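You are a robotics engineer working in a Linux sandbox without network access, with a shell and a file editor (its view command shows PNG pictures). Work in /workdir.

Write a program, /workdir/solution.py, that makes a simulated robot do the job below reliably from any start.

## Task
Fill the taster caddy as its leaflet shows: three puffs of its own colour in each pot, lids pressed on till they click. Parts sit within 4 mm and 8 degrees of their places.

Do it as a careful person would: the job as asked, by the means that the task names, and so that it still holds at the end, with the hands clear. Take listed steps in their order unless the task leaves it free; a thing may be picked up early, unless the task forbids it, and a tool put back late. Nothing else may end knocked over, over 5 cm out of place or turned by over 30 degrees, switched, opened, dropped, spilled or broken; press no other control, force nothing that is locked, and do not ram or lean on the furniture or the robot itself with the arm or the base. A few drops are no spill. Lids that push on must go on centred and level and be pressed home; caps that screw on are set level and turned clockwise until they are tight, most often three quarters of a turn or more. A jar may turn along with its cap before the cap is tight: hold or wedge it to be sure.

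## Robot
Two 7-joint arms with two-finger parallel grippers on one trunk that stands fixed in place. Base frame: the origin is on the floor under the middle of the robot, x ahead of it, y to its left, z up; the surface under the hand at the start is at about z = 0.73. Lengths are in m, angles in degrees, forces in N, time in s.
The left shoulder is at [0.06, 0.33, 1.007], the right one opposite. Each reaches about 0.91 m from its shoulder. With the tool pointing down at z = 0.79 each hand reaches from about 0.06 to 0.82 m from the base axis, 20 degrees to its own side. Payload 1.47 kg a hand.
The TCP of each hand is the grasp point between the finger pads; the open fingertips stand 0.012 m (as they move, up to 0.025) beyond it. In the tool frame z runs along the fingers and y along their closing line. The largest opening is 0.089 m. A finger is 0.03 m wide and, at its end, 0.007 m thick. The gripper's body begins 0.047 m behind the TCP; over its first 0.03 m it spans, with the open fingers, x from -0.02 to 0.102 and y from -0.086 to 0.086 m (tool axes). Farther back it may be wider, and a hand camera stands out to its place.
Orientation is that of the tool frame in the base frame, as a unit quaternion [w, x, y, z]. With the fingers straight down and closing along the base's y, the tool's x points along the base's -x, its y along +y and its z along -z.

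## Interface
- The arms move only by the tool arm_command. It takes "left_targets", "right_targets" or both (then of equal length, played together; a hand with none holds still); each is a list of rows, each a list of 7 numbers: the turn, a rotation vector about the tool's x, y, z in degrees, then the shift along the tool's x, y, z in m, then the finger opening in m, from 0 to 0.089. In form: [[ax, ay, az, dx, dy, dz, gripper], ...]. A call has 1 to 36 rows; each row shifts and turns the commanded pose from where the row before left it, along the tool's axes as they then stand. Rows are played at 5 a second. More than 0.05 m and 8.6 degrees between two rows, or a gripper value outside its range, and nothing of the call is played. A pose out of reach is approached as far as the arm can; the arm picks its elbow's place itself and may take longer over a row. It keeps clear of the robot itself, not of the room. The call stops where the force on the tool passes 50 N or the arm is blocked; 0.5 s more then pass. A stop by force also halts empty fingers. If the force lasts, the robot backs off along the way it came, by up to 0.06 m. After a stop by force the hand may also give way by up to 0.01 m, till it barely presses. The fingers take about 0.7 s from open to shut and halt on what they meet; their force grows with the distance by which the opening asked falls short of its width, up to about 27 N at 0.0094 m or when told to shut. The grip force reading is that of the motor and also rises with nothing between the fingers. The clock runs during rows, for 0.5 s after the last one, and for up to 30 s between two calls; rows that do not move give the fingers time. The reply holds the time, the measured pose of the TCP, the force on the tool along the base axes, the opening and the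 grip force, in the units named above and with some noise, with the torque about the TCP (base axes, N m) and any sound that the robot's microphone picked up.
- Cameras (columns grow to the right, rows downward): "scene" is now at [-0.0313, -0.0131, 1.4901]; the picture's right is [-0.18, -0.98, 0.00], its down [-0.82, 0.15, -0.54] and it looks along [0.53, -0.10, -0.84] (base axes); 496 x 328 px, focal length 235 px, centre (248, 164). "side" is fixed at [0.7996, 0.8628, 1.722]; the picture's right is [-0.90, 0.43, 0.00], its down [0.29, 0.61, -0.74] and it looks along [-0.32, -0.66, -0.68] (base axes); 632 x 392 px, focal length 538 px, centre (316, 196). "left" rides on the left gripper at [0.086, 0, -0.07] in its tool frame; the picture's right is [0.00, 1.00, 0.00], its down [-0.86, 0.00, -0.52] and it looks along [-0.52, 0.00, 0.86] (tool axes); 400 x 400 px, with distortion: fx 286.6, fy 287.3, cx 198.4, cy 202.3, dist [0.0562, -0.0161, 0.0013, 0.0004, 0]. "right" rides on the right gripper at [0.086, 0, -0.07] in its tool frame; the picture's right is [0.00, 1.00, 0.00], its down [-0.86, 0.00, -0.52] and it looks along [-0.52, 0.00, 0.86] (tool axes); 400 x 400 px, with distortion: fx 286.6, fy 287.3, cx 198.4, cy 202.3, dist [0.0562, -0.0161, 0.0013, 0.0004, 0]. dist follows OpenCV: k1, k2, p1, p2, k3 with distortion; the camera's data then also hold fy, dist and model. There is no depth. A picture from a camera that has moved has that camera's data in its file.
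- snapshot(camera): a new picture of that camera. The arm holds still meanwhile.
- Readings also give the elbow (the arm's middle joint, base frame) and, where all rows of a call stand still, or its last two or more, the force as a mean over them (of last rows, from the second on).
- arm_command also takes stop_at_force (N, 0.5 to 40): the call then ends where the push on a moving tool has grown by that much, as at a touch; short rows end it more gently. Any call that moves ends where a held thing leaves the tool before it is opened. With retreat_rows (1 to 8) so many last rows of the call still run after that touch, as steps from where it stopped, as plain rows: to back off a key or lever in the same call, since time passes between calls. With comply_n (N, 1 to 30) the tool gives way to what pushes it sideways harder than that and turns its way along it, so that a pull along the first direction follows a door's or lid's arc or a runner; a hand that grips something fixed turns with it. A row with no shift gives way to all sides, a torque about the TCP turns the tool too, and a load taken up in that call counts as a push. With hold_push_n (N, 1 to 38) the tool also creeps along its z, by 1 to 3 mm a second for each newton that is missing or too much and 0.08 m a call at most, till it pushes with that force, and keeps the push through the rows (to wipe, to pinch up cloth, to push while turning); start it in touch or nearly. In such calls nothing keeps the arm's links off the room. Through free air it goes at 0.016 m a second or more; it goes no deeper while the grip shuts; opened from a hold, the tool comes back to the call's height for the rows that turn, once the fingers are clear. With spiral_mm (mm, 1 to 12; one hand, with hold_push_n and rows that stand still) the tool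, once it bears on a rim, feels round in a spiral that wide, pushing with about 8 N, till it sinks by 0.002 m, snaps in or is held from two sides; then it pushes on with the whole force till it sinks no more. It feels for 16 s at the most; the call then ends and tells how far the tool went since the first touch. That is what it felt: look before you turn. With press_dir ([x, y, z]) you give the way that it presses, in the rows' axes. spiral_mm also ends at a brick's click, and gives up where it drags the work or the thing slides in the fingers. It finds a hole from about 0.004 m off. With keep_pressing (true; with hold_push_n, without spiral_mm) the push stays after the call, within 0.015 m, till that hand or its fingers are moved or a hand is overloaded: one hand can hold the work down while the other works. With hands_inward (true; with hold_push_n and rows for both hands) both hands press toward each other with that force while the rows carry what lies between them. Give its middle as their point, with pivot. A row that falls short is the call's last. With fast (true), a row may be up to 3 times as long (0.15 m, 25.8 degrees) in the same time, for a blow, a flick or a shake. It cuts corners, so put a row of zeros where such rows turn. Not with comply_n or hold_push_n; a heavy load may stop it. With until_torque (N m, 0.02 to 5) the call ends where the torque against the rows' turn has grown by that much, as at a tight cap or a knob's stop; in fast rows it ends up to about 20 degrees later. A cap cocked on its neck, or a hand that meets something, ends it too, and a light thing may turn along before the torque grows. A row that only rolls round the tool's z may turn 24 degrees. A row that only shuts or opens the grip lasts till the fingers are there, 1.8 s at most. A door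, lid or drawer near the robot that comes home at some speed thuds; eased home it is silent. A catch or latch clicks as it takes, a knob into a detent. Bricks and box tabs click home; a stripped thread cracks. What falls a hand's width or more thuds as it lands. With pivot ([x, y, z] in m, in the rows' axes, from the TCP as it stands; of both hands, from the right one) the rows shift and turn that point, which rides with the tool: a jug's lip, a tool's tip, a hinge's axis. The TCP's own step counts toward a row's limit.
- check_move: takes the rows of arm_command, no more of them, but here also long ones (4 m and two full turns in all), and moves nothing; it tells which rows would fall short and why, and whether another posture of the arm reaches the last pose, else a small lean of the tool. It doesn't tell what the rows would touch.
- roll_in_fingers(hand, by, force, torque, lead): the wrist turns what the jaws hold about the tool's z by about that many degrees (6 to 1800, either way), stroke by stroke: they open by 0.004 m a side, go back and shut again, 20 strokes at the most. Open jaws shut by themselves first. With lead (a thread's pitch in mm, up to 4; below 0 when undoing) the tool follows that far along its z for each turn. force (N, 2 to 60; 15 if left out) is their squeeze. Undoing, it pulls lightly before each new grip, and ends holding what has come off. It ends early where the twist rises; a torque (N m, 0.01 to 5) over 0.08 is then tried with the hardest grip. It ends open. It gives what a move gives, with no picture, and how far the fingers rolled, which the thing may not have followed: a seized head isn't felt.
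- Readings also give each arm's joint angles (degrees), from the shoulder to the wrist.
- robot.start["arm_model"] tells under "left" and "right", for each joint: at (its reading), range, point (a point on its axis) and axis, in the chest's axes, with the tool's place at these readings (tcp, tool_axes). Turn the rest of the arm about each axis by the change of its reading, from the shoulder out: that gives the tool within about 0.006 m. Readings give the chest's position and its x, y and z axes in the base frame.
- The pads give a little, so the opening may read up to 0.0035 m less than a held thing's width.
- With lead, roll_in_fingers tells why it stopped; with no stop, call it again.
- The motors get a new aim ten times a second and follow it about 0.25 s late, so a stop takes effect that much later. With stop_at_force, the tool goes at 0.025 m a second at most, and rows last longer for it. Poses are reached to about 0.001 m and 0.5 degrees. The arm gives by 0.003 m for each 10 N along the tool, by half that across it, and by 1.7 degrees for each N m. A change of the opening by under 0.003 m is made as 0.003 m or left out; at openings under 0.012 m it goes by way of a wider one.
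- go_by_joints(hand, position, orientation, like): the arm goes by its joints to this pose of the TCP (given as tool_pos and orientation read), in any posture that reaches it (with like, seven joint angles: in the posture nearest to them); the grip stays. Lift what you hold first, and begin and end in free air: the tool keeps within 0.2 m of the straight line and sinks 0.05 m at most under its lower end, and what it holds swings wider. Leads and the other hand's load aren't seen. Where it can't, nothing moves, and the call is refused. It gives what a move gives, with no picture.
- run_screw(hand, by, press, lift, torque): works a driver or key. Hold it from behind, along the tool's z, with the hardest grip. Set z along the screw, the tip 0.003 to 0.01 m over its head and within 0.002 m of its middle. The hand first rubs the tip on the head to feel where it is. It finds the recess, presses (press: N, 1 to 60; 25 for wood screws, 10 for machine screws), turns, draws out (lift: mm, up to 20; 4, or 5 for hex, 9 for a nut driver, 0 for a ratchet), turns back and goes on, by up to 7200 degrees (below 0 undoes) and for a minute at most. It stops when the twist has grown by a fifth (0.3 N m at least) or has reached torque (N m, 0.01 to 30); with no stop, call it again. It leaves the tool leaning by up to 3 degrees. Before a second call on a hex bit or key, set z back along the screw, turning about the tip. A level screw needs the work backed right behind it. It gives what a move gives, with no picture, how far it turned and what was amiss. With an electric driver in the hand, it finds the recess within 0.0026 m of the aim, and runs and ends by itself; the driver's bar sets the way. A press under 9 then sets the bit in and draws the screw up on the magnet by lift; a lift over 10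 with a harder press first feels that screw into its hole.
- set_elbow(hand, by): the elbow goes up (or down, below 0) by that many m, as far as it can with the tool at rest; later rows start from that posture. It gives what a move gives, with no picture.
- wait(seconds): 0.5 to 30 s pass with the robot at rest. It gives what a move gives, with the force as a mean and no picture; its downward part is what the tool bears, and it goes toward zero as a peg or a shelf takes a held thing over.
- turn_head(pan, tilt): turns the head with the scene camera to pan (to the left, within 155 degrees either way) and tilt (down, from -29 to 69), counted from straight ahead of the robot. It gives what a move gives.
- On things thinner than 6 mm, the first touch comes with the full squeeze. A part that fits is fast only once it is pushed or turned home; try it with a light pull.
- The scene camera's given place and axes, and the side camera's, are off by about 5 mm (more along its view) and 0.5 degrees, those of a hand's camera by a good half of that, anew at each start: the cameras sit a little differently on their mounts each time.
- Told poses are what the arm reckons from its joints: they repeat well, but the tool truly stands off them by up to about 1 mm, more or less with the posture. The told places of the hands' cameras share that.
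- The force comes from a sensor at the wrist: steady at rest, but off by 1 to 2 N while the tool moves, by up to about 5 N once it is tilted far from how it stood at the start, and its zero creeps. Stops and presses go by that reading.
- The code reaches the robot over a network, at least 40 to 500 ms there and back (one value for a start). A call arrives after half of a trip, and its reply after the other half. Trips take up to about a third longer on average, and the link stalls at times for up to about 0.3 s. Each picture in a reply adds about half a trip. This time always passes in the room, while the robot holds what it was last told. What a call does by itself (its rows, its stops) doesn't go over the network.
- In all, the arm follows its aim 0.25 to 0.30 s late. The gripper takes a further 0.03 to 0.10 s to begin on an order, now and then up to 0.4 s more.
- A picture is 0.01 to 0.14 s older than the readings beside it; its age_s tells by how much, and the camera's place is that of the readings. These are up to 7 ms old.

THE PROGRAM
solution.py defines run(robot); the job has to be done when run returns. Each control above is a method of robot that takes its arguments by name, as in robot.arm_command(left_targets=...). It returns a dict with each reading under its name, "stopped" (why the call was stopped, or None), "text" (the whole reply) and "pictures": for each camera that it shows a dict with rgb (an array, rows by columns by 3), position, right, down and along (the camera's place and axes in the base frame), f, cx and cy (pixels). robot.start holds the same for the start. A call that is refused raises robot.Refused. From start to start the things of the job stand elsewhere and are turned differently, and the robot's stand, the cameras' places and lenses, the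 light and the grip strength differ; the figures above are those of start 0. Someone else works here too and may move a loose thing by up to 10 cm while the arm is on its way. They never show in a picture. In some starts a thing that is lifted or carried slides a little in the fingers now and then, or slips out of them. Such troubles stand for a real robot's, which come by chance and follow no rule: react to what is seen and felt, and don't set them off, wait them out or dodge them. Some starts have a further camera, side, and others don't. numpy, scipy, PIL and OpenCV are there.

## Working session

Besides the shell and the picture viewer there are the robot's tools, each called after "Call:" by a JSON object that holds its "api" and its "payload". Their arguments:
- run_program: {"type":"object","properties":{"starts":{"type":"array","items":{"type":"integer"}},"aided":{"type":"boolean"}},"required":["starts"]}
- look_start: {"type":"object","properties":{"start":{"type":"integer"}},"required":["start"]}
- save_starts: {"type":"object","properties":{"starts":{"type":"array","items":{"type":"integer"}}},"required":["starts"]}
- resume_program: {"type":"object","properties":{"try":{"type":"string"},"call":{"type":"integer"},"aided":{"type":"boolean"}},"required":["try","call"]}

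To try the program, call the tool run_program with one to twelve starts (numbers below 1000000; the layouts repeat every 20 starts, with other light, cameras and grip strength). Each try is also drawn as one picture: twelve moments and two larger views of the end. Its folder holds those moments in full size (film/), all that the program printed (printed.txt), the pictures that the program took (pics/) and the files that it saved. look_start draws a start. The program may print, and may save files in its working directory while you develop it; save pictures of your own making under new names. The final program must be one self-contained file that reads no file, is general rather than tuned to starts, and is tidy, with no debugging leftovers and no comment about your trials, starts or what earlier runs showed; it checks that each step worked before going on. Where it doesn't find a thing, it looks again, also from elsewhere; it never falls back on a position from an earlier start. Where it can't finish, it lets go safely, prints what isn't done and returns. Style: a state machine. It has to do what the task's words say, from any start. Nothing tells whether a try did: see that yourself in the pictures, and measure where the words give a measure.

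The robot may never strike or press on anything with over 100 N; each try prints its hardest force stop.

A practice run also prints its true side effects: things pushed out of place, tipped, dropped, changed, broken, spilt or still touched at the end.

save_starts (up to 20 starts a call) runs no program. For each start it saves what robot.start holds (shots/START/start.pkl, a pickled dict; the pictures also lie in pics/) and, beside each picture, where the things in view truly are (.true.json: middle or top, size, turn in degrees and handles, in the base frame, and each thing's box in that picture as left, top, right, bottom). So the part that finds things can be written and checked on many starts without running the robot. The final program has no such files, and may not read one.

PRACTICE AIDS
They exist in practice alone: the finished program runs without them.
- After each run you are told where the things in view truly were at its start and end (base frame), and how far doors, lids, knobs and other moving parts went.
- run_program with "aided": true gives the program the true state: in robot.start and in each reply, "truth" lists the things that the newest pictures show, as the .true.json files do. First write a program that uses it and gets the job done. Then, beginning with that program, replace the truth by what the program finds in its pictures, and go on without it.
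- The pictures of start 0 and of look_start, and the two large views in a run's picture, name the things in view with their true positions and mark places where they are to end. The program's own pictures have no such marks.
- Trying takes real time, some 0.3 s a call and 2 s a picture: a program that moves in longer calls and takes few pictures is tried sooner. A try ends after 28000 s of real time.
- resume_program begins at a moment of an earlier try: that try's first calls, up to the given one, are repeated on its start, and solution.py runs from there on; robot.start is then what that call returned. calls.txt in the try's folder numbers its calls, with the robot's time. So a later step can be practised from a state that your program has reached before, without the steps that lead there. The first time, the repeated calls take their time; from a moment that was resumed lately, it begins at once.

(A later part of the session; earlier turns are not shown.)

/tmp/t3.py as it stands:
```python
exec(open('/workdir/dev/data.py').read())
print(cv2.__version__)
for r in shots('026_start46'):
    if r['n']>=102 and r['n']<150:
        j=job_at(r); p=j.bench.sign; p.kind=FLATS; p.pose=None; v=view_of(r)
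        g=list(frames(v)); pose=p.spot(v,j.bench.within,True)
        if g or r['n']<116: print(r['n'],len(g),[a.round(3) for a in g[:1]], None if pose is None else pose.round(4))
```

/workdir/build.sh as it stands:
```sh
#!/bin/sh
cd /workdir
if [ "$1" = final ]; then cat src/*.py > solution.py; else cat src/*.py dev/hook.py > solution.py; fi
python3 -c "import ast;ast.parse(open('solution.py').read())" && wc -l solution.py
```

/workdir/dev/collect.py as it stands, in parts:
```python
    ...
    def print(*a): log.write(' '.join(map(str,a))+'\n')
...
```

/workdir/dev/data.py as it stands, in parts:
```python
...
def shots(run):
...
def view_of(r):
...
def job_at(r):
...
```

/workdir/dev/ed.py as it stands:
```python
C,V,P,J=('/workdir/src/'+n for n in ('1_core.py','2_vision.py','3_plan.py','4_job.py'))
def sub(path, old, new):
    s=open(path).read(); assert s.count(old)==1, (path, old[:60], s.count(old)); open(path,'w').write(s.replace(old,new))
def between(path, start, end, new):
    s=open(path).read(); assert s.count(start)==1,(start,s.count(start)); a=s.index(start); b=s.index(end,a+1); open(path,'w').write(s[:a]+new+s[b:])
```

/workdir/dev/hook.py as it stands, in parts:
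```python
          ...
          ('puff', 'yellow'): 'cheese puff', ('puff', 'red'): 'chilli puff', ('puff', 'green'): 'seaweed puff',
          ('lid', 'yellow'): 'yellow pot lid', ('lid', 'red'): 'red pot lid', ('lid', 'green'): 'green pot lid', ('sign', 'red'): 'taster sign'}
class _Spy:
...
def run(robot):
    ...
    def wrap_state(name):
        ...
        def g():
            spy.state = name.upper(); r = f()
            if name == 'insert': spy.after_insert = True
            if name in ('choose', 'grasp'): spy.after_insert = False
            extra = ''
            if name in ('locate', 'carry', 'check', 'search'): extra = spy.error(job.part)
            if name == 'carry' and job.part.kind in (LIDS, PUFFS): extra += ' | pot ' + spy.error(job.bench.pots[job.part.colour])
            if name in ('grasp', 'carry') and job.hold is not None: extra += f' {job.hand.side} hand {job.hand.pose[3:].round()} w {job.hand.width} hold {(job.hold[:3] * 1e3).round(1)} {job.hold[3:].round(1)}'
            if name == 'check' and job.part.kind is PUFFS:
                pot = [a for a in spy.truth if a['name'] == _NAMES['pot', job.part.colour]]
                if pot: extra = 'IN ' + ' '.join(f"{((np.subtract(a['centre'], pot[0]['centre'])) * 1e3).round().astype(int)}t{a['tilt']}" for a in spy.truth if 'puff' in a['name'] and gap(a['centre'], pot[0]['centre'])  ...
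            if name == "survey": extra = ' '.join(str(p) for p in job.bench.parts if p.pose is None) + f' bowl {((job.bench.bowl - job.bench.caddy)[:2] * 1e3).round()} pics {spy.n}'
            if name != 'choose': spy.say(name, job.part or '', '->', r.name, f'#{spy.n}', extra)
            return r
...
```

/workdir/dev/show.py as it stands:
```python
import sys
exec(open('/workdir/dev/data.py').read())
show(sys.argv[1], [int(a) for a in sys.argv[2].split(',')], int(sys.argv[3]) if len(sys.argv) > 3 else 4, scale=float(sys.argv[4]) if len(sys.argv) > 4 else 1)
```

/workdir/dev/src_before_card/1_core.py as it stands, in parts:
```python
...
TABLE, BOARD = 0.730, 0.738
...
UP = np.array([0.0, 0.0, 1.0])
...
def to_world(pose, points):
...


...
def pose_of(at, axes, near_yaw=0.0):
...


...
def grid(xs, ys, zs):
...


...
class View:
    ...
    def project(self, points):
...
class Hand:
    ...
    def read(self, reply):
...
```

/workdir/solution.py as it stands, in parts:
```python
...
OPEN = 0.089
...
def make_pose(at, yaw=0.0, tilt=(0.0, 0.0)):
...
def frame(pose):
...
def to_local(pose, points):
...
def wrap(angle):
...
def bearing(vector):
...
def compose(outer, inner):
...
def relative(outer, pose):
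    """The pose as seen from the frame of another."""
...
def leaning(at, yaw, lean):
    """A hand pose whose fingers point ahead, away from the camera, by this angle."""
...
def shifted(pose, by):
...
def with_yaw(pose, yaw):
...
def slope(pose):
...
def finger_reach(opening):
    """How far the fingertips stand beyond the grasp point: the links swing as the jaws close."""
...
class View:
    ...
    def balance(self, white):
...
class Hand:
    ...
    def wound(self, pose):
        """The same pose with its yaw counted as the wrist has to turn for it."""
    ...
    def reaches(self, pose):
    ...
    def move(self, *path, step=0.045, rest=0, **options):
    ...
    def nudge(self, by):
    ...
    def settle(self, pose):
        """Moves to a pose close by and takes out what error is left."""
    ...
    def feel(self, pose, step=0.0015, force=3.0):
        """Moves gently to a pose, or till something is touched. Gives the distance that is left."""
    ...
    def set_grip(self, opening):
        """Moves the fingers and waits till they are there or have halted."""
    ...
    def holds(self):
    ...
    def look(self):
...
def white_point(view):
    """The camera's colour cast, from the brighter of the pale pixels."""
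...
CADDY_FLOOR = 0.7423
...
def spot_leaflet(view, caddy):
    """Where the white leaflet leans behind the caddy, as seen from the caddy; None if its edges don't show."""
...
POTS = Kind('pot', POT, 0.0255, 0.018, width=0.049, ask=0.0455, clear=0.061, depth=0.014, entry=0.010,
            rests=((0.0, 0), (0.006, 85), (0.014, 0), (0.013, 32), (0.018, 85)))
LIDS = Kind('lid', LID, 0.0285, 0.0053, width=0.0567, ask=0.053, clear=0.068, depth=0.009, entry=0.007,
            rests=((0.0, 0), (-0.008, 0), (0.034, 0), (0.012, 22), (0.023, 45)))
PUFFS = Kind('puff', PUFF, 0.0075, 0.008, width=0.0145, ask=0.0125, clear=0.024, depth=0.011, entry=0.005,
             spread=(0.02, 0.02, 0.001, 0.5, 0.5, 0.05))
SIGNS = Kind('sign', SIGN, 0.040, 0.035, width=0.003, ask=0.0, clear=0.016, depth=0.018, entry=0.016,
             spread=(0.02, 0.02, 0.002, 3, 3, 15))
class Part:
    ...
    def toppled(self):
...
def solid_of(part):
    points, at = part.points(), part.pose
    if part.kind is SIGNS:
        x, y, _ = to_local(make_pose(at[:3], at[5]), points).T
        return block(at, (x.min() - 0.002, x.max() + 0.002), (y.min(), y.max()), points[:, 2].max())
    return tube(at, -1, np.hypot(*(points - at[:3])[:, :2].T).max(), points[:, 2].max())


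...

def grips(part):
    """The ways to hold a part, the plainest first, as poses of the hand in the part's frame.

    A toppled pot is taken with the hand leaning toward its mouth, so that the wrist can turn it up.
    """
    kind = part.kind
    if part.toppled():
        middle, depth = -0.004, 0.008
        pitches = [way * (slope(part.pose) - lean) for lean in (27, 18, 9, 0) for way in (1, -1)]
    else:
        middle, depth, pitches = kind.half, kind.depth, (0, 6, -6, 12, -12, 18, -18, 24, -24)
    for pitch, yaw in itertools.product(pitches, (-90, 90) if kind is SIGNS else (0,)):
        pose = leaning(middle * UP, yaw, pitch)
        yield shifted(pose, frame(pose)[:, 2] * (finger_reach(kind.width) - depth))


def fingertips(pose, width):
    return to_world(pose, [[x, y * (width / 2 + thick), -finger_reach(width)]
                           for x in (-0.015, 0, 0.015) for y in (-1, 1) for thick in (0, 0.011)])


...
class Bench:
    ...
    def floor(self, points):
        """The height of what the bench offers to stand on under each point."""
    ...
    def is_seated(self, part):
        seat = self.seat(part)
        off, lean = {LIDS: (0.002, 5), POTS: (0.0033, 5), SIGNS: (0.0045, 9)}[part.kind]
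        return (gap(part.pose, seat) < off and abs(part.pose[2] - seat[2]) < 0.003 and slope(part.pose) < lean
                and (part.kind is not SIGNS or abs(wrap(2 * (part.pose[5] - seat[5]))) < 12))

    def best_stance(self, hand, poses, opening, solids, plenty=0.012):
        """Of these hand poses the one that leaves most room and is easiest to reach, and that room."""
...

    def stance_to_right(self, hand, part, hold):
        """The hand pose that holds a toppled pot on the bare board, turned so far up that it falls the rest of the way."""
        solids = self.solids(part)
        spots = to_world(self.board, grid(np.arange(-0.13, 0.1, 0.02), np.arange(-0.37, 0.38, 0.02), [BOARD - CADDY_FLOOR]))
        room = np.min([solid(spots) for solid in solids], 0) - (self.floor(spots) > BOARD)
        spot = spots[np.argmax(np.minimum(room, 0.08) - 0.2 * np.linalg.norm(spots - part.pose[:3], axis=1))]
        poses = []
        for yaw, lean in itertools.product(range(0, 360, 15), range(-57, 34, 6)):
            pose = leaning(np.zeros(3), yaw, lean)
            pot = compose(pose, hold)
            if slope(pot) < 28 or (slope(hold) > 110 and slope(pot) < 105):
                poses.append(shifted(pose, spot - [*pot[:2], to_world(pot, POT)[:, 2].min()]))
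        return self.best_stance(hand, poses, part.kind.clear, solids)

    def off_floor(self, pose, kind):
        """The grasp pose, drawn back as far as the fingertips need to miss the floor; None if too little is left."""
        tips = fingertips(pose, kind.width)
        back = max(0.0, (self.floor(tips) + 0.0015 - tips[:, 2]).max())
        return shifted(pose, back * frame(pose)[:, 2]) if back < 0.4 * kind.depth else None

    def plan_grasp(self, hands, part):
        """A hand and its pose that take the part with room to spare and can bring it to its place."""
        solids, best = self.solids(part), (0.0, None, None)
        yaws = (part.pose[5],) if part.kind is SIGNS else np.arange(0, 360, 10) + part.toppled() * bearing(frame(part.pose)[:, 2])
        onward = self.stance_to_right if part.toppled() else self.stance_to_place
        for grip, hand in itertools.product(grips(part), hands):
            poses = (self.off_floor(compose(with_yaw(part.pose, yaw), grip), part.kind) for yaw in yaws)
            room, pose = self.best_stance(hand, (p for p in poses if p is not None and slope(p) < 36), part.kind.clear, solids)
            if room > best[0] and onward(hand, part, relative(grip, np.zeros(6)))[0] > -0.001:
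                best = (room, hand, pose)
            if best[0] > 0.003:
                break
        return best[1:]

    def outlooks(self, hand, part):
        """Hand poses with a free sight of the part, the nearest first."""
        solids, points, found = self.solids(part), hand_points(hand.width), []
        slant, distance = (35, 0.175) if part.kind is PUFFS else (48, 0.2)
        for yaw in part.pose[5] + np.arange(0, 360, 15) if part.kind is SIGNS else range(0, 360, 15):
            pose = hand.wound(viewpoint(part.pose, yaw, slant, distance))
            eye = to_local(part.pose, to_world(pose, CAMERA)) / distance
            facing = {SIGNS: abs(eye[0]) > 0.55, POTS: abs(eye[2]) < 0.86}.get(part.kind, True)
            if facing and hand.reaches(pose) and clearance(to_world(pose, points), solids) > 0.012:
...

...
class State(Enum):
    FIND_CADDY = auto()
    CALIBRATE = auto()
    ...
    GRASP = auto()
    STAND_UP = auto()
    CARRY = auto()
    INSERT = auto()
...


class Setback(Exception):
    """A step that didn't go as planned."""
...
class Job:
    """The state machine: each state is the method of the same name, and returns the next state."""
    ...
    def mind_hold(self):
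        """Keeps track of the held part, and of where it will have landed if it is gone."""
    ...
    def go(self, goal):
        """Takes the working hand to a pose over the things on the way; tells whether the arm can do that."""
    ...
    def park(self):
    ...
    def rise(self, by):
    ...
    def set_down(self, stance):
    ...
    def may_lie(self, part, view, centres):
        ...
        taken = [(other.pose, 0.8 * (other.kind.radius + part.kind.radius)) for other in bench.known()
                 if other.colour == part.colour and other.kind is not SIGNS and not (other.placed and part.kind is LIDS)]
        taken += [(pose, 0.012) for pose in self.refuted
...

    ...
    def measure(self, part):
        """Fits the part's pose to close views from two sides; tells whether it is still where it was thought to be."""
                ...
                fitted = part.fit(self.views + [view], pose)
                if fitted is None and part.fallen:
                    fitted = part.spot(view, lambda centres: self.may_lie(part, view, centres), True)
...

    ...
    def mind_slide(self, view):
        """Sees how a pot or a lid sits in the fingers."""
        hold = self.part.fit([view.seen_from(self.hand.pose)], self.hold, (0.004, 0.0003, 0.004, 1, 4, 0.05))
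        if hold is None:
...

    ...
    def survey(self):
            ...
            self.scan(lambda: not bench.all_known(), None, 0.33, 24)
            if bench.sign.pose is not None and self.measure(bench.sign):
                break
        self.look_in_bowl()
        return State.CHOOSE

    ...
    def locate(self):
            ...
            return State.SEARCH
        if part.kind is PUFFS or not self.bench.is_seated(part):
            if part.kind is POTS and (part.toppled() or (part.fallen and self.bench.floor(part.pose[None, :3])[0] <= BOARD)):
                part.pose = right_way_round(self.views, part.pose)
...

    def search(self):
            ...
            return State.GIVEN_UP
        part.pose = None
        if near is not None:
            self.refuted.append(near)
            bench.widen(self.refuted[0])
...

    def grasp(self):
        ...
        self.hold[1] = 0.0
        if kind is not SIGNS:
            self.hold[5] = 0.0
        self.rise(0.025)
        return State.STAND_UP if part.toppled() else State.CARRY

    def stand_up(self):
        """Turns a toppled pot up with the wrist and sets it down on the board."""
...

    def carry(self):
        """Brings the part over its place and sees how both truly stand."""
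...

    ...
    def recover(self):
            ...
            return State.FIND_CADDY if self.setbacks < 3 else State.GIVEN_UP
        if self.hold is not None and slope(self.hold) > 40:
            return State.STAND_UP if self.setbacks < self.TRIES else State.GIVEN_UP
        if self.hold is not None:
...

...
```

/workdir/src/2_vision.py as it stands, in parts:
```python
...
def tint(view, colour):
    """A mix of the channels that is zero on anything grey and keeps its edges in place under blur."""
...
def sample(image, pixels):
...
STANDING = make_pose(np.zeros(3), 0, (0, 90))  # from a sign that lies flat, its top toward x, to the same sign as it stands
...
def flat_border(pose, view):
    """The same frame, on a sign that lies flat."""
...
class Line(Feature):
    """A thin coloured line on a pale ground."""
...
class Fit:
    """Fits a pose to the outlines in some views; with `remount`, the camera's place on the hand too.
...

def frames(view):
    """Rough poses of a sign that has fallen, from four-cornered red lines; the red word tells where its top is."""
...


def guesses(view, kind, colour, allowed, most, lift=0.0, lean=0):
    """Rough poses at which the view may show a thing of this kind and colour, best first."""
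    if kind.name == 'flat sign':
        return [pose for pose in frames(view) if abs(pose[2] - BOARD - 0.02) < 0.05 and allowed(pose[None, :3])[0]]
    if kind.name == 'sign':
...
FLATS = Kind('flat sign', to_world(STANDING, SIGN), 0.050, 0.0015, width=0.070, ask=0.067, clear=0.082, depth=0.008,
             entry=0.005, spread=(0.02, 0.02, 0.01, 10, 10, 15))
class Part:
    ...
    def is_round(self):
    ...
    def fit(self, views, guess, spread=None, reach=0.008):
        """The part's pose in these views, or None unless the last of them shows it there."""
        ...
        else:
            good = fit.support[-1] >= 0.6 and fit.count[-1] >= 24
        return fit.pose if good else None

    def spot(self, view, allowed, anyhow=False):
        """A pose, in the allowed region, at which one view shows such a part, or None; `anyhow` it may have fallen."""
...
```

```bash
cd /workdir; sed -i 's/^def frames(view)/def red_frames(view)/; s/for pose in frames(view)/for pose in red_frames(view)/' src/2_vision.py; sed -i 's/list(frames(v))/list(red_frames(v))/' /tmp/t3.py; python3 /tmp/t3.py
```

```text
4.12.0
102 2 [array([  0.522,  -0.129,   0.776,  -0.168, -87.543,  -1.472])] [  0.5248  -0.1299   0.7736  -0.1746 -88.2591   0.196 ]
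103 4 [array([  0.26 ,  -0.292,   0.774, -28.448,  -4.728, 115.528])] [   0.5204   -0.1322    0.7665  -17.0383  -12.6293 -160.5162]
104 8 [array([  0.536,  -0.146,   0.738,  -8.479,  35.998, -40.318])] [  0.4728  -0.0563   0.7378  -0.6221  -0.1518 180.0503]
105 10 [array([  0.329,   0.059,   0.689,  47.83 ,  -5.403, 116.32 ])] [  0.4967  -0.178    0.7191 -18.7599 115.8533 -34.2623]
106 7 [array([  0.121,  -0.076,   0.71 ,   5.668,   5.102, 175.243])] [   0.4713   -0.0542    0.7397    0.0543   -0.4858 -179.6931]
107 4 [array([  0.409,  -0.15 ,   0.843,   6.483, -14.058, 156.709])] [   0.4912   -0.0702    0.7632    4.2198   -6.8107 -184.2202]
108 5 [array([  0.508,  -0.021,   0.801, -10.671, -12.914,  19.135])] [  0.4696  -0.0529   0.7382   0.0183  -0.6116 180.181 ]
109 5 [array([  0.531,  -0.125,   0.762,  -8.472, 118.54 , 156.042])] [  0.5367  -0.1176   0.7702  -8.8298 122.8126 154.5079]
110 4 [array([  0.857,   0.016,   0.632,  71.211, -13.052,  62.48 ])] [   0.5056   -0.1172    0.7739   -8.9484 -124.4501   23.5026]
111 8 [array([   0.471,   -0.069,    0.814,  -12.688, -119.286,  -73.393])] [  0.4728  -0.0551   0.7373  -0.9189   0.197  179.9198]
112 3 [array([  0.499,  -0.117,   0.779,  -4.138,  40.208, -11.893])] [ 0.494  -0.1173  0.7852 -1.0313 44.0206 -8.3281]
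113 6 [array([  0.222,  -0.312,   0.818,  -3.828,  14.812, -56.895])] [   0.5532   -0.1167    0.7857   -1.1469  -43.152  -171.7272]
114 4 [array([  0.485,  -0.063,   0.75 ,  -0.862,  -6.403, 174.666])] [  0.4702  -0.0529   0.7388  -0.38    -0.8874 180.4733]
115 4 [array([  0.349,  -0.148,   0.817,   8.404, -17.709,  70.025])] [  0.5437  -0.1546   0.7798   4.9486 -49.8426 149.427 ]
116 1 [array([  0.519,  -0.095,   0.72 ,  18.089, -72.394, -49.996])] [  0.5191  -0.0934   0.7193  13.3103 -77.321  -55.5058]
117 5 [array([ 0.469,  0.191,  0.657, 21.294, 81.443, 19.674])] [  0.4713  -0.0538   0.739    0.6201  -1.6604 180.0205]
118 6 [array([  0.427,   0.311,   0.677, 118.444,  -2.931,  17.378])] None
119 7 [array([ 0.359,  0.268,  0.83 ,  1.745, -1.75 , 21.204])] [   0.4791    0.1188    0.7431   -0.8843  103.7979 -138.4283]
120 3 [array([  0.407,   0.274,   0.879,  -8.032, -17.896,  29.923])] [  0.477    0.0984   0.7275 -17.5218  93.0841 -25.8768]
121 1 [array([  0.355,   0.434,   0.912,  -2.402, -27.216, -43.285])] None
122 8 [array([  0.179,  -0.068,   0.873, -64.102, 118.831, -69.164])] [  0.4733  -0.0549   0.7381  -1.655   -0.2899 180.9152]
123 1 [array([   0.347,    0.412,    0.871,  -14.812,  -33.886, -119.386])] None
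125 3 [array([   0.46 ,    0.152,    0.866,   -6.067,  -14.134, -157.595])] None
126 7 [array([  0.052,  -0.054,   0.849, -24.301,  97.461, 104.986])] None
127 2 [array([  0.296,   0.316,   0.851, -23.174, -54.062, 104.888])] None
128 1 [array([   0.38 ,    0.257,    0.843,  -14.361,  -18.132, -133.171])] None
129 6 [array([  0.433,   0.181,   0.881,  -4.838, -21.673,   9.2  ])] None
130 6 [array([   0.375,    0.502,    0.791, -119.207,  -52.782,   59.951])] None
131 5 [array([   0.499,   -0.062,    0.713,   -0.375,    0.944, -178.274])] [   0.4753   -0.0551    0.7363   -0.8509   -0.6407 -179.9272]
132 7 [array([  0.495,  -0.105,   0.779, -11.495,  37.314, -22.026])] [  0.4729  -0.055    0.7369  -0.9442   0.2131 179.95  ]
133 1 [array([  0.221,   0.038,   0.837,  -5.417, -52.762, -81.785])] None
134 2 [array([  0.514,  -0.111,   0.792,  -5.946,  67.373, -20.061])] [  0.5136  -0.1142   0.7946  -2.7919  71.9381 -11.5794]
136 2 [array([  0.103,   0.351,   0.623,  10.604, -55.034,  93.238])] None
138 5 [array([  0.48 ,   0.073,   0.812,  17.178, -83.439, 153.508])] None
140 1 [array([  0.239,  -0.05 ,   0.893,  12.128, -51.665,  -4.513])] None
141 5 [array([   0.289,    0.417,    0.758,   47.832,  -59.006, -115.089])] None
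142 5 [array([  0.312,   0.192,   0.807, -12.181, -14.234,  38.487])] None
143 1 [array([  0.403,   0.269,   0.877,  -5.469, -22.387,  32.419])] None
144 1 [array([   0.345,    0.408,    0.867,  -16.028,  -33.482, -122.58 ])] None
145 2 [array([  0.361,   0.301,   0.886,  -9.163, -17.278,  36.865])] None
146 4 [array([  0.477,   0.19 ,   0.905,  -3.075, -23.575, 105.256])] [  0.4727  -0.0598   0.7396   6.356    1.2656 177.6106]
147 1 [array([  0.213,   0.554,   0.886, -18.075,  87.388, -90.821])] None
148 1 [array([   0.372,    0.249,    0.838,  -14.335,  -17.284, -135.024])] None
149 8 [array([  0.105,   0.202,   0.853,  98.083,  57.658, 150.184])] None
```

```bash
cd /workdir; cat > /tmp/t4.py <<'E'
exec(open('/workdir/dev/data.py').read())
word = grid(np.linspace(0.015, 0.025, 6), np.linspace(-0.018, 0.018, 19), [0.0015])
rest = grid(np.linspace(-0.010, 0.008, 8), np.linspace(-0.026, 0.026, 19), [0.0015])
rows=[]
for r in shots('026_start46'):
    if r['n']>=102:
        j=job_at(r); v=view_of(r)
        ridge = cv2.morphologyEx(tint(v, 'red'), cv2.MORPH_TOPHAT, np.ones((7, 7))) / (tint(v, 'grey') + 10)
        red=tint(v,'red')/(tint(v,'grey')+10)
        t=np.array([0.472,-0.054,0.7395]) if r['n']>103 else np.array([0.524,-0.13,0.773])
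        for g in guesses(v,FLATS,'red',j.bench.within,3):
            f=Fit([Line(flat_border,'red')],[v],g,FLATS.spread); p=f.pose
            S=lambda im,pts: sample(im,v.project(to_world(p,pts)))
            b=flat_border(p,v)[0]
            ok=np.linalg.norm(p[:3]-t)<0.01
            if f.support[0]>0.6: rows.append((ok,r['n'],round(f.support[0],2),*np.round([np.percentile(S(ridge,b),20),S(red,word).mean(),np.percentile(np.abs(S(red,rest)),85)],3).tolist()))
for ok in (True,False):
    R=np.array([r[1:] for r in rows if r[0]==ok]); print(ok,len(R)); print(np.percentile(R[:,1:],[0,10,50,90,100],axis=0).round(3))
print([r[1:] for r in rows if not r[0] and r[4]-r[5]>0.05])
E
python3 /tmp/t4.py
```

```text
True 59
[[0.62  0.001 0.116 0.052]
 [0.798 0.048 0.221 0.066]
 [1.    0.083 0.336 0.081]
 [1.    0.163 0.386 0.104]
 [1.    0.163 0.389 0.138]]
False 35
[[ 0.61   0.    -0.311  0.071]
 [ 0.648  0.001 -0.015  0.245]
 [ 0.76   0.078  0.471  0.556]
 [ 0.822  0.118  0.536  0.703]
 [ 0.87   0.128  1.279  1.536]]
[(107, np.float64(0.64), 0.0020000000949949026, 0.16500000655651093, 0.07100000232458115), (107, np.float64(0.83), 0.06300000101327896, 0.531000018119812, 0.42399999499320984), (115, np.float64(0.81), 0.054999999701976776, 0.5400000214576721, 0.43299999833106995), (168, np.float64(0.66), 0.0, 0.4819999933242798, 0.22200000286102295)]
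```

```bash
cd /workdir; python3 - <<'E'
exec(open('dev/ed.py').read())
between(V,"def red_frames(view):","def guesses(view",'''def lettering(view, pose):
    """How well a flat sign at this pose shows its red word at the top and nothing red below; positive if it does."""
    zones = (grid(np.linspace(*span, 7), np.linspace(-half, half, 19), [0.0015])
             for span, half in (((0.015, 0.025), 0.018), ((-0.01, 0.008), 0.026)))
    redness = tint(view, 'red') / (tint(view, 'grey') + 10)
    word, rest = (sample(redness, view.project(to_world(pose, zone))) for zone in zones)
    return min(word.mean(), 0.35) - 1.3 * np.percentile(np.abs(rest), 85) - 0.04


def red_frames(view):
    """Rough poses of a sign that has fallen, from red lines with four corners."""
    ridge = cv2.morphologyEx(tint(view, 'red'), cv2.MORPH_TOPHAT, np.ones((7, 7))) / (tint(view, 'grey') + 10)
    corners = grid((0.0318, -0.0155), (-0.0318, 0.0318), [0.0015])[[0, 2, 3, 1]]
    lens = np.r_[np.c_[np.diag(view.focal), view.centre], [UP]]
    for least in (0.03, 0.06):
        for contour in cv2.findContours(np.uint8(ridge * view.free > least), cv2.RETR_LIST, cv2.CHAIN_APPROX_SIMPLE)[0]:
            hull = cv2.convexHull(contour)
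            found = cv2.approxPolyDP(hull, 0.035 * cv2.arcLength(hull, True), True).astype(float)
            for first in range(4) if len(found) == 4 and cv2.contourArea(hull) > 600 else ():
                _, spin, at = cv2.solvePnP(corners, np.roll(found, first, 0), lens, view.dist, flags=cv2.SOLVEPNP_SQPNP)
                yield pose_of(view.at + view.axes @ at.ravel(), view.axes @ cv2.Rodrigues(spin)[0])


''')
sub(V,'''        return [pose for pose in red_frames(view) if abs(pose[2] - BOARD - 0.02) < 0.05 and allowed(pose[None, :3])[0]]''',
'''        found = [pose for pose in red_frames(view) if abs(pose[2] - BOARD - 0.02) < 0.06 and allowed(pose[None, :3])[0]]
        return sorted(found, key=lambda pose: -lettering(view, pose))[:most]''')
sub(V,'''        else:
            good = fit.support[-1] >= 0.6 and''','''        elif self.kind is FLATS:
            good = fit.support[-1] >= 0.75 and fit.count[-1] >= 36 and lettering(views[-1], fit.pose) > 0
        else:
            good = fit.support[-1] >= 0.6 and''')
E
cat > /tmp/t3.py <<'E'
exec(open('/workdir/dev/data.py').read())
bad=0;good=[]
for r in shots('026_start46'):
    if r['n']>=102:
        j=job_at(r); p=j.bench.sign; p.kind=FLATS; p.pose=None; v=view_of(r)
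        pose=p.spot(v,j.bench.within,True)
        t=np.array([0.472,-0.054,0.7395]) if r['n']>103 else np.array([0.524,-0.13,0.773])
        if pose is not None: good.append(f"{r['n']}:{((pose[:3]-t)*1e3).round().astype(int)}{pose[3:].round().astype(int)}")
print(' '.join(good))
n=0
for run in ('026_start40','026_start41','026_start44','026_start47'):
  out=[]
  for r in shots(run)[11:]:
    j=job_at(r); p=j.bench.sign; p.kind=FLATS; p.pose=None; v=view_of(r)
    pose=p.spot(v,j.bench.within,True)
    t=[a['centre'] for a in r['truth'] if 'sign' in a['name']]
    if pose is not None: out.append(round(np.linalg.norm(pose[:3]-t[0])*1e3) if t else '?')
  print(run,out)
E
python3 /tmp/t3.py
```

```text
102:[1 0 1][  0 -88   0] 104:[ 0 -2 -1][  0   0 180] 105:[-2 -2 -1][   0    0 -180] 106:[-1  0  0][   0   -1 -180] 109:[-1  0  0][   0    0 -180] 111:[ 0 -1 -1][  0   1 180] 113:[-1  0  0][   0    0 -180] 117:[-1  0 -1][  1  -2 180] 122:[ 1 -2 -2][ -1   0 181] 131:[ 1  0 -1][   0    0 -180] 132:[ 0 -1 -1][  0   1 180] 153:[ 1  0 -1][   0    0 -179] 154:[-1 -2 -3][  -1    0 -180] 155:[ 3  0 -2][   0    1 -180] 171:[ 3 -1 -1][   0    0 -179] 176:[ 1  0 -1][   0    0 -180] 177:[ 0 -1 -2][  -1    0 -180] 179:[-2  0 -2][   0   -1 -180] 190:[ 5 -7 -8][ -1  -2 180] 192:[ 3  0 -1][   0    1 -180]
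026_start40 [3, 2, 2, 2, 15, 9, 2, 2, 2, 2]
026_start41 [2, 12, 3, 103, 8, 8]
026_start44 [3, 2, 8, 19, 34, 44, 13, 1, 8]
026_start47 [2, 1, 0, 21, 1, 8, 20, 1, 8, 1]
```

```bash
cd /workdir; python3 - <<'E'
exec(open('dev/ed.py').read())
sub(P,'''    if part.kind is SIGNS:
        x, y, _ = to_local(make_pose(at[:3], at[5]), points).T''','''    if not part.is_round():
        x, y, _ = to_local(make_pose(at[:3], at[5]), points).T''')
between(P,"def grips(part):","def fingertips(",'''def grip_at(kind, yaw, pitch=0.0):
    """The pose of a hand that holds such a part from its top, in the part's frame."""
    pose = leaning(kind.half * UP, yaw, pitch)
    return shifted(pose, frame(pose)[:, 2] * (finger_reach(kind.width) - kind.depth))


def grips(part):
    """The ways to hold a part, the plainest first, as poses of the hand in the part's frame.

    A toppled pot is taken with the hand leaning toward its mouth, so that the wrist can turn it up.
    """
    if part.toppled():
        poses = [leaning(-0.004 * UP, 0, way * (slope(part.pose) - lean)) for lean in (27, 18, 9, 0) for way in (1, -1)]
        return [shifted(pose, frame(pose)[:, 2] * (finger_reach(POTS.width) - 0.008)) for pose in poses]
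    yaws = {SIGNS: (-90, 90), FLATS: (0, 90, -90, 180)}.get(part.kind, (0,))
    pitches = np.arange(5) * (18 if part.kind is FLATS else 6)
    return [grip_at(part.kind, yaw, way * pitch) for pitch in pitches for way in (1, -1)[:1 + bool(pitch)] for yaw in yaws]


''')
sub(P,'''        seat = self.seat(part)
        off, lean = {LIDS''','''        if part.kind in (PUFFS, FLATS):
            return False
        seat = self.seat(part)
        off, lean = {LIDS''')
between(P,"    def stance_to_right(","    def outlooks(",'''    def stance_to_right(self, hand, part, hold):
        """The hand pose that holds a fallen part on the bare board, turned so far back that it falls the rest of the way.

        A flat sign is also turned so that the hand can take it by its side edges next.
        """
        solids = self.solids(part)
        spots = to_world(self.board, grid(np.arange(-0.13, 0.1, 0.02), np.arange(-0.37, 0.38, 0.02), [BOARD - CADDY_FLOOR]))
        room = np.min([solid(spots) for solid in solids], 0) - (self.floor(spots) > BOARD)
        spot = spots[np.argmax(np.minimum(room, 0.08) - 0.2 * np.linalg.norm(spots - part.pose[:3], axis=1))]
        poses = []
        for yaw, lean in itertools.product(range(0, 360, 15), range(-54, 37, 6)):
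            pose = leaning(np.zeros(3), yaw, lean)
            held = compose(pose, hold)
            if part.kind is FLATS:
                fit = slope(held) < max(4, slope(hold) - 50) and hand.reaches(make_pose(spot, held[5]))
            else:
                fit = slope(held) < 28 or (slope(hold) > 110 and slope(held) < 105)
            if fit:
                lowest = min(to_world(held, part.kind.body)[:, 2].min(), fingertips(pose, part.kind.width)[:, 2].min())
                poses.append(shifted(pose, spot - [*held[:2], lowest]))
        return self.best_stance(hand, poses, part.kind.clear, solids)

    def off_floor(self, pose, kind):
        """The grasp pose, drawn back as far as the fingertips need to miss the floor; None if too little is left."""
        tips = fingertips(pose, kind.width)
        margin, spare = (0.0002, 0.85) if kind is FLATS else (0.0015, 0.4)
        back = max(0.0, (self.floor(tips) + margin - tips[:, 2]).max())
        return shifted(pose, back * frame(pose)[:, 2]) if back < spare * kind.depth else None

    def plan_grasp(self, hands, part):
        """A hand and its pose that take the part with room to spare and can bring it to its place."""
        solids, best = self.solids(part), (0.0, None, None)
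        yaws = np.arange(0, 360, 10) + part.toppled() * bearing(frame(part.pose)[:, 2]) if part.is_round() else (part.pose[5],)
        onward = self.stance_to_right if part.toppled() or part.kind is FLATS else self.stance_to_place
        for grip, hand in itertools.product(grips(part), hands):
            poses = (self.off_floor(compose(with_yaw(part.pose, yaw), grip), part.kind) for yaw in yaws)
            room, pose = self.best_stance(hand, (p for p in poses if p is not None and slope(p) < 36), part.kind.clear, solids)
            if room > best[0] and onward(hand, part, relative(grip, np.zeros(6)))[0] > -0.001:
                best = (room, hand, pose)
            if best[0] > 0.003:
                break
        return best[1:]

''')
sub(P,"facing = {SIGNS: abs(eye[0]) > 0.55, POTS: abs(eye[2]) < 0.86}","facing = {SIGNS: abs(eye[0]) > 0.55, FLATS: abs(eye[2]) > 0.5, POTS: abs(eye[2]) < 0.86}")
sub(P,"(35, 0.175) if part.kind is PUFFS else (48, 0.2)","{PUFFS: (35, 0.175), FLATS: (35, 0.21)}.get(part.kind, (48, 0.2))")

sub(J,"    STAND_UP = auto()\n","    SET_RIGHT = auto()\n    HAND_OVER = auto()\n")
sub(J,"other.colour == part.colour and other.kind is not SIGNS and not (other.placed and part.kind is LIDS)]",
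      "other.colour == part.colour and other.is_round() and part.is_round() and not (other.placed and part.kind is LIDS)]")
sub(J,"if fitted is None and part.fallen:","if fitted is None and part.fallen and part.kind is not SIGNS:")
sub(J,'''            if bench.sign.pose is not None and self.measure(bench.sign):
                break
''','''            if bench.sign.pose is not None and self.measure(bench.sign):
                bench.holder = bench.sign.pose
                break
''')
sub(J,'''        if part.kind is PUFFS or not self.bench.is_seated(part):
''','''        if part.kind is FLATS and slope(compose(part.pose, STANDING)) < 15:
            part.kind, part.pose = SIGNS, compose(part.pose, STANDING)
            part.pose[5] = wrap(2 * part.pose[5]) / 2
        if not self.bench.is_seated(part):
''')
sub(J,'''        part.pose = None
        if near is not None:
''','''        part.kind, part.pose = part.kind if part.is_round() else FLATS, None
        self.hand.set_grip(OPEN)
        if near is not None:
''')
sub(J,'''        if kind is not SIGNS:
            self.hold[5] = 0.0
        self.rise(0.025)
        return State.STAND_UP if part.toppled() else State.CARRY
''','''        self.hold[5] *= not part.is_round()
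        self.rise(0.025)
        if kind is FLATS:
            return State.HAND_OVER if np.abs(wrap(self.hold[3:])).max() < 10 else State.SET_RIGHT
        return State.SET_RIGHT if part.toppled() else State.CARRY
''')
between(J,"    def stand_up(self):","    def carry(self):",'''    def set_right(self):
        """Turns a fallen part with the wrist and sets it down on the bare board: a pot upright, the sign flat."""
        part = self.part
        self.setbacks += 1
        self.set_down(self.bench.stance_to_right(self.hand, part, self.hold)[1])
        if not part.toppled():
            part.pose = make_pose([*to_world(part.pose, -part.kind.half * UP)[:2], BOARD + part.kind.half], part.pose[5])
        return State.LOCATE if self.setbacks < self.TRIES else State.GIVEN_UP

    def hand_over(self):
        """Passes the sign, held by its edges, to the other hand, which takes it from its top by its faces."""
        giver, part = self.hand, self.part
        taker = next(hand for hand in self.hands if hand is not giver)
        if not self.go(leaning([0.45, 0.0, 0.92], -125 * giver.outward, 45)):
            raise Setback('the arm does not get to the other hand')
        self.mind_slide(giver.look())
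        grasp = taker.wound(compose(compose(part.pose, STANDING), grip_at(SIGNS, 90 * giver.outward)))
        home, far, near = taker.pose, *(shifted(grasp, back * frame(grasp)[:, 2]) for back in (0.09, 0.025))
        taker.set_grip(SIGNS.clear)
        if not taker.move(far, near, step=0.03) and taker.feel(grasp, step=0.003) < 0.002:
            taker.settle(grasp)
            taker.set_grip(SIGNS.ask)
        if not taker.holds():
            taker.set_grip(SIGNS.clear)
            taker.move(far, home)
            raise Setback('the other hand did not get hold of it')
        self.hold = None
        giver.set_grip(OPEN)
        giver.nudge(0.08 * frame(giver.pose)[:, 2])
        self.park()
        self.hand, part.kind, self.hold = taker, SIGNS, relative(grip_at(SIGNS, 90 * taker.outward), np.zeros(6))
        self.taken_at = self.bench.seat(part) if self.bench.holder is None else self.bench.holder
        self.mind_hold()
        return State.CARRY

''')
sub(J,'''        if self.hold is not None and slope(self.hold) > 40:
            return State.STAND_UP if''','''        if self.hold is not None and (part.kind is FLATS or slope(self.hold) > 40):
            return State.SET_RIGHT if''')
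sub(J,'"""Sees how a pot or a lid sits in the fingers."""','"""Sees how the held part sits in the fingers."""')
sub(J,"self.hold, (0.004, 0.0003, 0.004, 1, 4, 0.05))","self.hold, (0.004, 0.0003, 0.004, 1, 4, 0.05))")
E
sed -i "s/('sign', 'red'): 'taster sign'}/('sign', 'red'): 'taster sign', ('flat sign', 'red'): 'taster sign'}/" dev/hook.py
sed -i "s/if name in ('grasp', 'carry') and job.hold/if name in ('grasp', 'carry', 'hand_over') and job.hold/" dev/hook.py
cat > dev/resume.py <<'E'
"""python3 dev/resume.py RUN SHOT [state] : appends the job's state at that picture to solution.py"""
import sys, base64, pickle
exec(open('/workdir/dev/data.py').read())
S=shots(sys.argv[1]); r=[a for a in S if a['n']==int(sys.argv[2])][0]
cal={a['side']:(a['mount'],a['white']) for a in S[12:]}
holder=[a['poses'][-1][0] for a in S if a['state']=='LOCATE'][0]
v=view_of(S[0]); v.balance(white_point(v)); leaflet=spot_leaflet(v,S[12]['caddy'])
L=lambda a: None if a is None else np.asarray(a).tolist()
st=dict(cal={k:(L(a),L(b)) for k,(a,b) in cal.items()},holder=L(holder),leaflet=L(leaflet),caddy=L(r['caddy']),bowl=L(r['bowl']),poses=[(L(p),q) for p,q in r['poses']],side=r['side'])
open('/workdir/solution.py','a').write(f'''
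_ST = {st!r}
def _resume(job):
    b = job.bench; A = lambda a: None if a is None else np.array(a)
    b.board = b.caddy = A(_ST['caddy']); b.bowl = A(_ST['bowl']); b.holder = A(_ST['holder']); b.leaflet = A(_ST['leaflet'])
    for p, (pose, placed) in zip(b.parts, _ST['poses']): p.pose, p.placed = A(pose), placed
    for h in job.hands: h.mount, h.white = map(A, _ST['cal'][h.side]); h.grip = min(h.width, OPEN)
    job.hand = job.hands[_ST['side'] == 'left']
    return State.CHOOSE
Job.find_caddy = _resume
''')
print(r['call'])
E
./build.sh; python3 dev/resume.py 026_start46 104
```

```text
1715 solution.py
664
```

Call:
{"api": "resume_program", "payload": {"try": "026_start46", "call": 661, "aided": true}}

```text
start 46: the program ran to its end; ended at 1200 s after 130 calls; force stops 1, the hardest at 50 N; side effects: none; picture: runs/027_start46/film.png
truly, at the start (base frame, m): cheese pot middle [0.296, -0.063, 0.756], turned 46.0 degrees; cheese puff middle [0.39, 0.457, 0.75], turned 48.0 degrees; cheese puff middle [0.349, 0.405, 0.75], turned -173.0 degrees; cheese puff middle [0.417, 0.419, 0.75], turned 59.0 degrees; chilli pot middle [0.549, -0.028, 0.756], turned 142.0 degrees; chilli puff middle [0.381, 0.392, 0.75], turned 155.0 degrees; chilli puff middle [0.364, 0.347, 0.75], turned 119.0 degrees; chilli puff middle [0.422, 0.375, 0.75], turned -62.0 degrees; seaweed pot middle [0.303, -0.162, 0.756], turned 14.0 degrees; seaweed puff middle [0.451, 0.444, 0.75], turned 173.0 degrees; seaweed puff middle [0.472, 0.385, 0.75], turned 153.0 degrees; seaweed puff middle [0.43, 0.333, 0.75], turned -161.0 degrees; taster sign middle [0.524, -0.13, 0.773], turned -90.0 degrees; yellow pot lid middle [0.241, -0.248, 0.743], turned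 54.0 degrees; red pot lid middle [0.421, -0.054, 0.743], turned -179.0 degrees; green pot lid middle [0.433, -0.245, 0.743], turned -90.0 degrees
truly, at the end (base frame, m): cheese pot middle [0.428, 0.195, 0.76], turned 86.0 degrees; cheese puff middle [0.433, 0.203, 0.753], turned 11.0 degrees; cheese puff middle [0.429, 0.186, 0.754], turned 120.0 degrees; cheese puff middle [0.416, 0.197, 0.754], turned 48.0 degrees; chilli pot middle [0.426, 0.119, 0.76], turned 152.0 degrees; chilli puff middle [0.432, 0.128, 0.754], turned 96.0 degrees; chilli puff middle [0.415, 0.122, 0.754], turned 108.0 degrees; chilli puff middle [0.426, 0.109, 0.753], turned -67.0 degrees; seaweed pot middle [0.426, 0.044, 0.76], turned 15.0 degrees; seaweed puff middle [0.415, 0.048, 0.754], turned -163.0 degrees; seaweed puff middle [0.439, 0.045, 0.754], turned 70.0 degrees; seaweed puff middle [0.429, 0.033, 0.754], turned 143.0 degrees; taster sign middle [0.483, 0.12, 0.777], turned -89.0 degrees; yellow pot lid middle [0.428, 0.195, 0.775], turned 103.0 degrees; red pot lid middle [0.426, 0.119, 0.775], turned 162.0 degrees; green pot lid middle [0.426, 0.044, 0.775], turned -70.0 degrees
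16 of 16
```

```bash
cd /workdir; cut -c1-200 runs/027_start46/log.txt; cut -c1-150 runs/027_start46/joints.txt | awk '$1>=20 && $1<=36'
```

```text
[0 0s] find_caddy  -> CHOOSE #0 
[6 1008s] locate the sign -> SEARCH #2 at [0.4999 0.0137 0.773 ] err [27.9 67.7 34. ] tilt 0/90
[10 1014s] search the sign -> LOCATE #3 at [ 0.4714 -0.0566  0.7376] err [-0.6 -2.6 -1.4] tilt 1/90
[16 1022s] locate the sign -> GRASP #5 at [ 0.4718 -0.0542  0.7397] err [-0.2 -0.2  0.7] tilt 1/90
[25 1035s]    feel [ 0.4 -0.5 -0.5] f [ 0.  -0.9  0.2]
[32 1044s] grasp the sign -> SET_RIGHT #6  right hand [  0.   0. -90.] w 0.07 hold [  1.1   0.  -17.9] [ -0.1  -0.2 -89.9]
[34 1048s]    stopped stopped in row 12 (right hand): the held thing left the tool; the comm w 0.07
[34 1048s] !! SET_RIGHT, the sign: it slipped out of the fingers
[36 1051s] recover the sign -> LOCATE #6 
[39 1054s]    MOVED taster sign [0.472, -0.054, 0.739] -> [0.418, -0.089, 0.739] tilt 90
[42 1058s] locate the sign -> GRASP #8 at [ 0.4179 -0.0896  0.7401] err [-0.1 -0.6  1.1] tilt 1/90
[51 1070s]    feel [ 0.3  0.3 -0.1] f [ 0.3 -0.6 -0.1]
[55 1076s] grasp the sign -> HAND_OVER #9  right hand [   1.   -1. -121.] w 0.07 hold [  0.1   0.  -17.5] [-0.3 -0.5 -0.1]
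[57 1079s]    stopped stopped in row 8 (right hand): the held thing left the tool; the comma w 0.07
[57 1079s] !! HAND_OVER, the sign: it slipped out of the fingers
[59 1082s] recover the sign -> LOCATE #9 
[62 1084s]    MOVED taster sign [0.418, -0.089, 0.739] -> [0.426, -0.07, 0.739] tilt 90
[65 1089s] locate the sign -> GRASP #11 at [ 0.426  -0.0701  0.7401] err [-0.  -0.1  1.1] tilt 1/90
[74 1102s]    feel [-0.4 -0.1 -0.4] f [ 0.1 -0.6  0. ]
[76 1105s]    stopped stopped in row 1 (right hand): the force on the tool passed its limit  w 0.0819
[77 1106s] !! GRASP, the sign: it is not between the fingers
[79 1109s] recover the sign -> LOCATE #12 
[85 1116s] locate the sign -> GRASP #14 at [ 0.4273 -0.0729  0.7401] err [0.3 0.1 1.1] tilt 1/90
[94 1129s]    feel [ 0.2 -0.2 -0.1] f [ 0.3 -0.6  0.2]
[101 1138s] grasp the sign -> HAND_OVER #15  right hand [   0.   -0. -148.] w 0.07 hold [ -1.1   0.  -17.3] [ 0.1  0.4 -0.5]
[104 1143s]    inhand [-0.3  0.3  0.5] [-0.5 -0.3]
[107 1152s]    feel [ 0.  -0.2 -0.1] f [-0.4 -0.4  0.6]
[113 1167s] hand_over the sign -> CARRY #16  left hand [-37. -25.  35.] w 0.0028 hold [  0.    0.  -41.7] [ -0.   0. -90.]
[116 1172s] carry the sign -> INSERT #17 at [0.4806 0.1199 0.8068] err [ 0.6 -0.1  0.8] tilt 0/0 left hand [-0. -0. 90.] w 0.0028 hold [  0.    0.  -41.7] [ -0.   0. -90.]
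[121 1182s]    feel [ 0.4 -0.9  3.1] f [-0.3 -0.2  0.6]
[123 1185s] insert the sign -> CHECK #17 
[123 1185s] check the sign -> LOCATE #17 at [0.4833 0.1206 0.7769] err [  3.3   0.6 -29.1] tilt 0/0
[129 1195s] locate the sign -> CHOOSE #19 at [0.4837 0.1203 0.7776] err [0.7 0.3 0.6] tilt 1/0
[130 1200s] !! The caddy is filled.
[130 1200s] end 19 pictures
21 a right [0.4723, -0.0544, 0.7719] [13.8, 24.5, 20.1, 121.8, -13.4, 36.3, -46.7] 0.0815 0.0 [0.2, -0.8, 0.1]
22 a right [0.4721, -0.0544, 0.7718] [13.8, 24.5, 20.1, 121.9, -13.5, 36.2, -46.7] 0.0815 0.1 [0.2, -0.8, -0.1]
23 a right [0.4712, -0.0545, 0.7707] [13.8, 24.5, 20.0, 122.1, -13.5, 36.0, -46.6] 0.0815 0.1 [-0.1, -0.9, 0.0]
24 a right [0.4721, -0.0534, 0.7717] [13.9, 24.6, 20.1, 121.8, -13.5, 36.3, -46.6] 0.0815 0.1 [0.1, -0.6, -0.2]
25 a right [0.4722, -0.0547, 0.7569] [14.3, 26.3, 19.3, 122.2, -14.7, 33.9, -46.1] 0.0815 0.1 [0.0, -0.9, 0.2]
26 a right [0.471, -0.0542, 0.7575] [14.3, 26.2, 19.4, 122.4, -14.7, 33.8, -46.0] 0.0815 0.1 [0.0, -0.6, 0.5]
27 a right [0.4722, -0.0544, 0.7573] [14.3, 26.3, 19.3, 122.2, -14.7, 33.9, -46.1] 0.0815 0.2 [-0.5, -0.9, 0.1]
28 a right [0.4722, -0.0544, 0.7574] [14.3, 26.3, 19.3, 122.2, -14.7, 33.9, -46.1] 0.0815 0.1 [-0.1, -0.7, 0.1]
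29 a right [0.471, -0.053, 0.7574] [14.4, 26.3, 19.4, 122.2, -14.7, 33.9, -45.9] 0.0815 0.0 [0.0, -1.1, 0.1]
30 a right [0.4712, -0.0531, 0.7577] [14.4, 26.2, 19.4, 122.2, -14.7, 33.9, -45.9] 0.07 18.5 [-0.4, -0.8, 0.4]
31 a right [0.4713, -0.0531, 0.7577] [14.4, 26.2, 19.4, 122.2, -14.7, 33.9, -45.9] 0.07 18.1 [0.0, -0.8, 0.1]
32 a right [0.4714, -0.0539, 0.7826] [13.3, 22.9, 20.8, 122.1, -12.7, 37.2, -47.3] 0.07 18.0 [0.1, -0.6, -0.1]
34 a right [0.4142, -0.0896, 0.7768] [0.0, 15.0, 32.9, 137.3, -15.8, 31.0, -104.6] 0.0668 0.0 [0.4, -0.5, 0.2]
35 a right [0.4143, -0.0896, 0.7769] [0.0, 15.0, 32.9, 137.3, -15.8, 31.0, -104.5] 0.0819 0.2 [0.2, -0.6, 0.4]
36 a right [0.414, -0.0895, 0.8084] [-2.2, 9.5, 36.0, 137.0, -9.5, 35.6, -109.0] 0.0819 0.0 [0.0, -0.7, -0.1]
```

```bash
cd /workdir; cut -c1-150 runs/027_start46/joints.txt | awk '($1>=51 && $1<=57) || ($1>=73 && $1<=79) || ($1>=96 && $1<=103)' | sed 's/\[[-0-9., ]*\] 0\./ 0./'; grep -n -A3 -E '^ *7[3-7][^0-9]' runs/027_start46/calls.txt | cut -c1-220 | head -12; ls runs/027_start46 runs/027_start46/film
```

```text
51 a right [0.418, -0.0892, 0.757]  0.0819 0.0 [0.3, -0.6, -0.1]
52 a right [0.418, -0.0893, 0.7571]  0.0819 0.0 [0.2, -0.6, -0.1]
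53 a right [0.4178, -0.0896, 0.7575]  0.07 17.7 [0.0, -0.5, 0.1]
54 a right [0.4178, -0.0895, 0.7575]  0.07 18.3 [0.0, -0.9, 0.5]
55 a right [0.4173, -0.0895, 0.7821]  0.07 17.5 [0.2, -0.9, 0.0]
57 a right [0.428, -0.0621, 0.8259]  0.0672 0.1 [0.1, -0.3, 0.2]
73 a right [0.4265, -0.07, 0.7713]  0.0819 0.2 [0.1, -0.5, 0.2]
74 a right [0.4252, -0.0702, 0.7567]  0.0819 0.2 [0.1, -0.6, 0.0]
75 a right [0.4257, -0.0704, 0.757]  0.0819 0.1 [0.4, -0.7, -0.1]
76 a right [0.4264, -0.0691, 0.7611]  0.0626 0.7 [1.0, -0.4, 4.1]
77 a right [0.4258, -0.0687, 0.7602]  0.0672 0.6 [1.2, 0.4, 2.7]
78 a right [0.4251, -0.0698, 0.7588]  0.0819 0.0 [0.0, -0.5, 0.2]
79 a right [0.4256, -0.0695, 0.7911]  0.0819 0.0 [0.3, -0.8, 0.2]
96 a right [0.4265, -0.0734, 0.7563]  0.0819 0.0 [0.1, -0.8, 0.0]
97 a right [0.4277, -0.0729, 0.7575]  0.0819 0.0 [0.0, -0.6, 0.0]
98 a right [0.4265, -0.0731, 0.7563]  0.0819 0.3 [0.2, -0.6, -0.3]
99 a right [0.4266, -0.0741, 0.7572]  0.07 18.1 [0.5, -1.6, 1.2]
100 a right [0.4266, -0.0741, 0.7572]  0.07 18.0 [0.8, -1.4, 1.7]
101 a right [0.4266, -0.074, 0.7813]  0.07 18.1 [0.2, -0.3, -0.3]
103 a right [0.4505, -0.0004, 0.921]  0.07 18.2 [0.1, -1.0, 0.0]
73:73 124.8 s arm_command
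74:74 125.9 s arm_command
75:75 127.0 s arm_command
76:76 130.0 s arm_command
77:77 131.2 s arm_command
78-78 132.3 s arm_command
79-79 133.4 s arm_command
80-80 134.4 s arm_command
runs/027_start46:
calls.txt
film
film.png
joints.txt
log.txt
pics
printed.txt
shots.pkl
solution.py

runs/027_start46/film:
00_0s.png
01_44s.png
02_92s.png
03_133s.png
04_188s.png
05_295s.png
06_409s.png
07_629s.png
08_738s.png
09_866s.png
10_1068s.png
11_1200s.png
```

```bash
cd /workdir; python3 dev/show.py 027_start46 6,12,16,17 4 1
```

```text
(no output)
```

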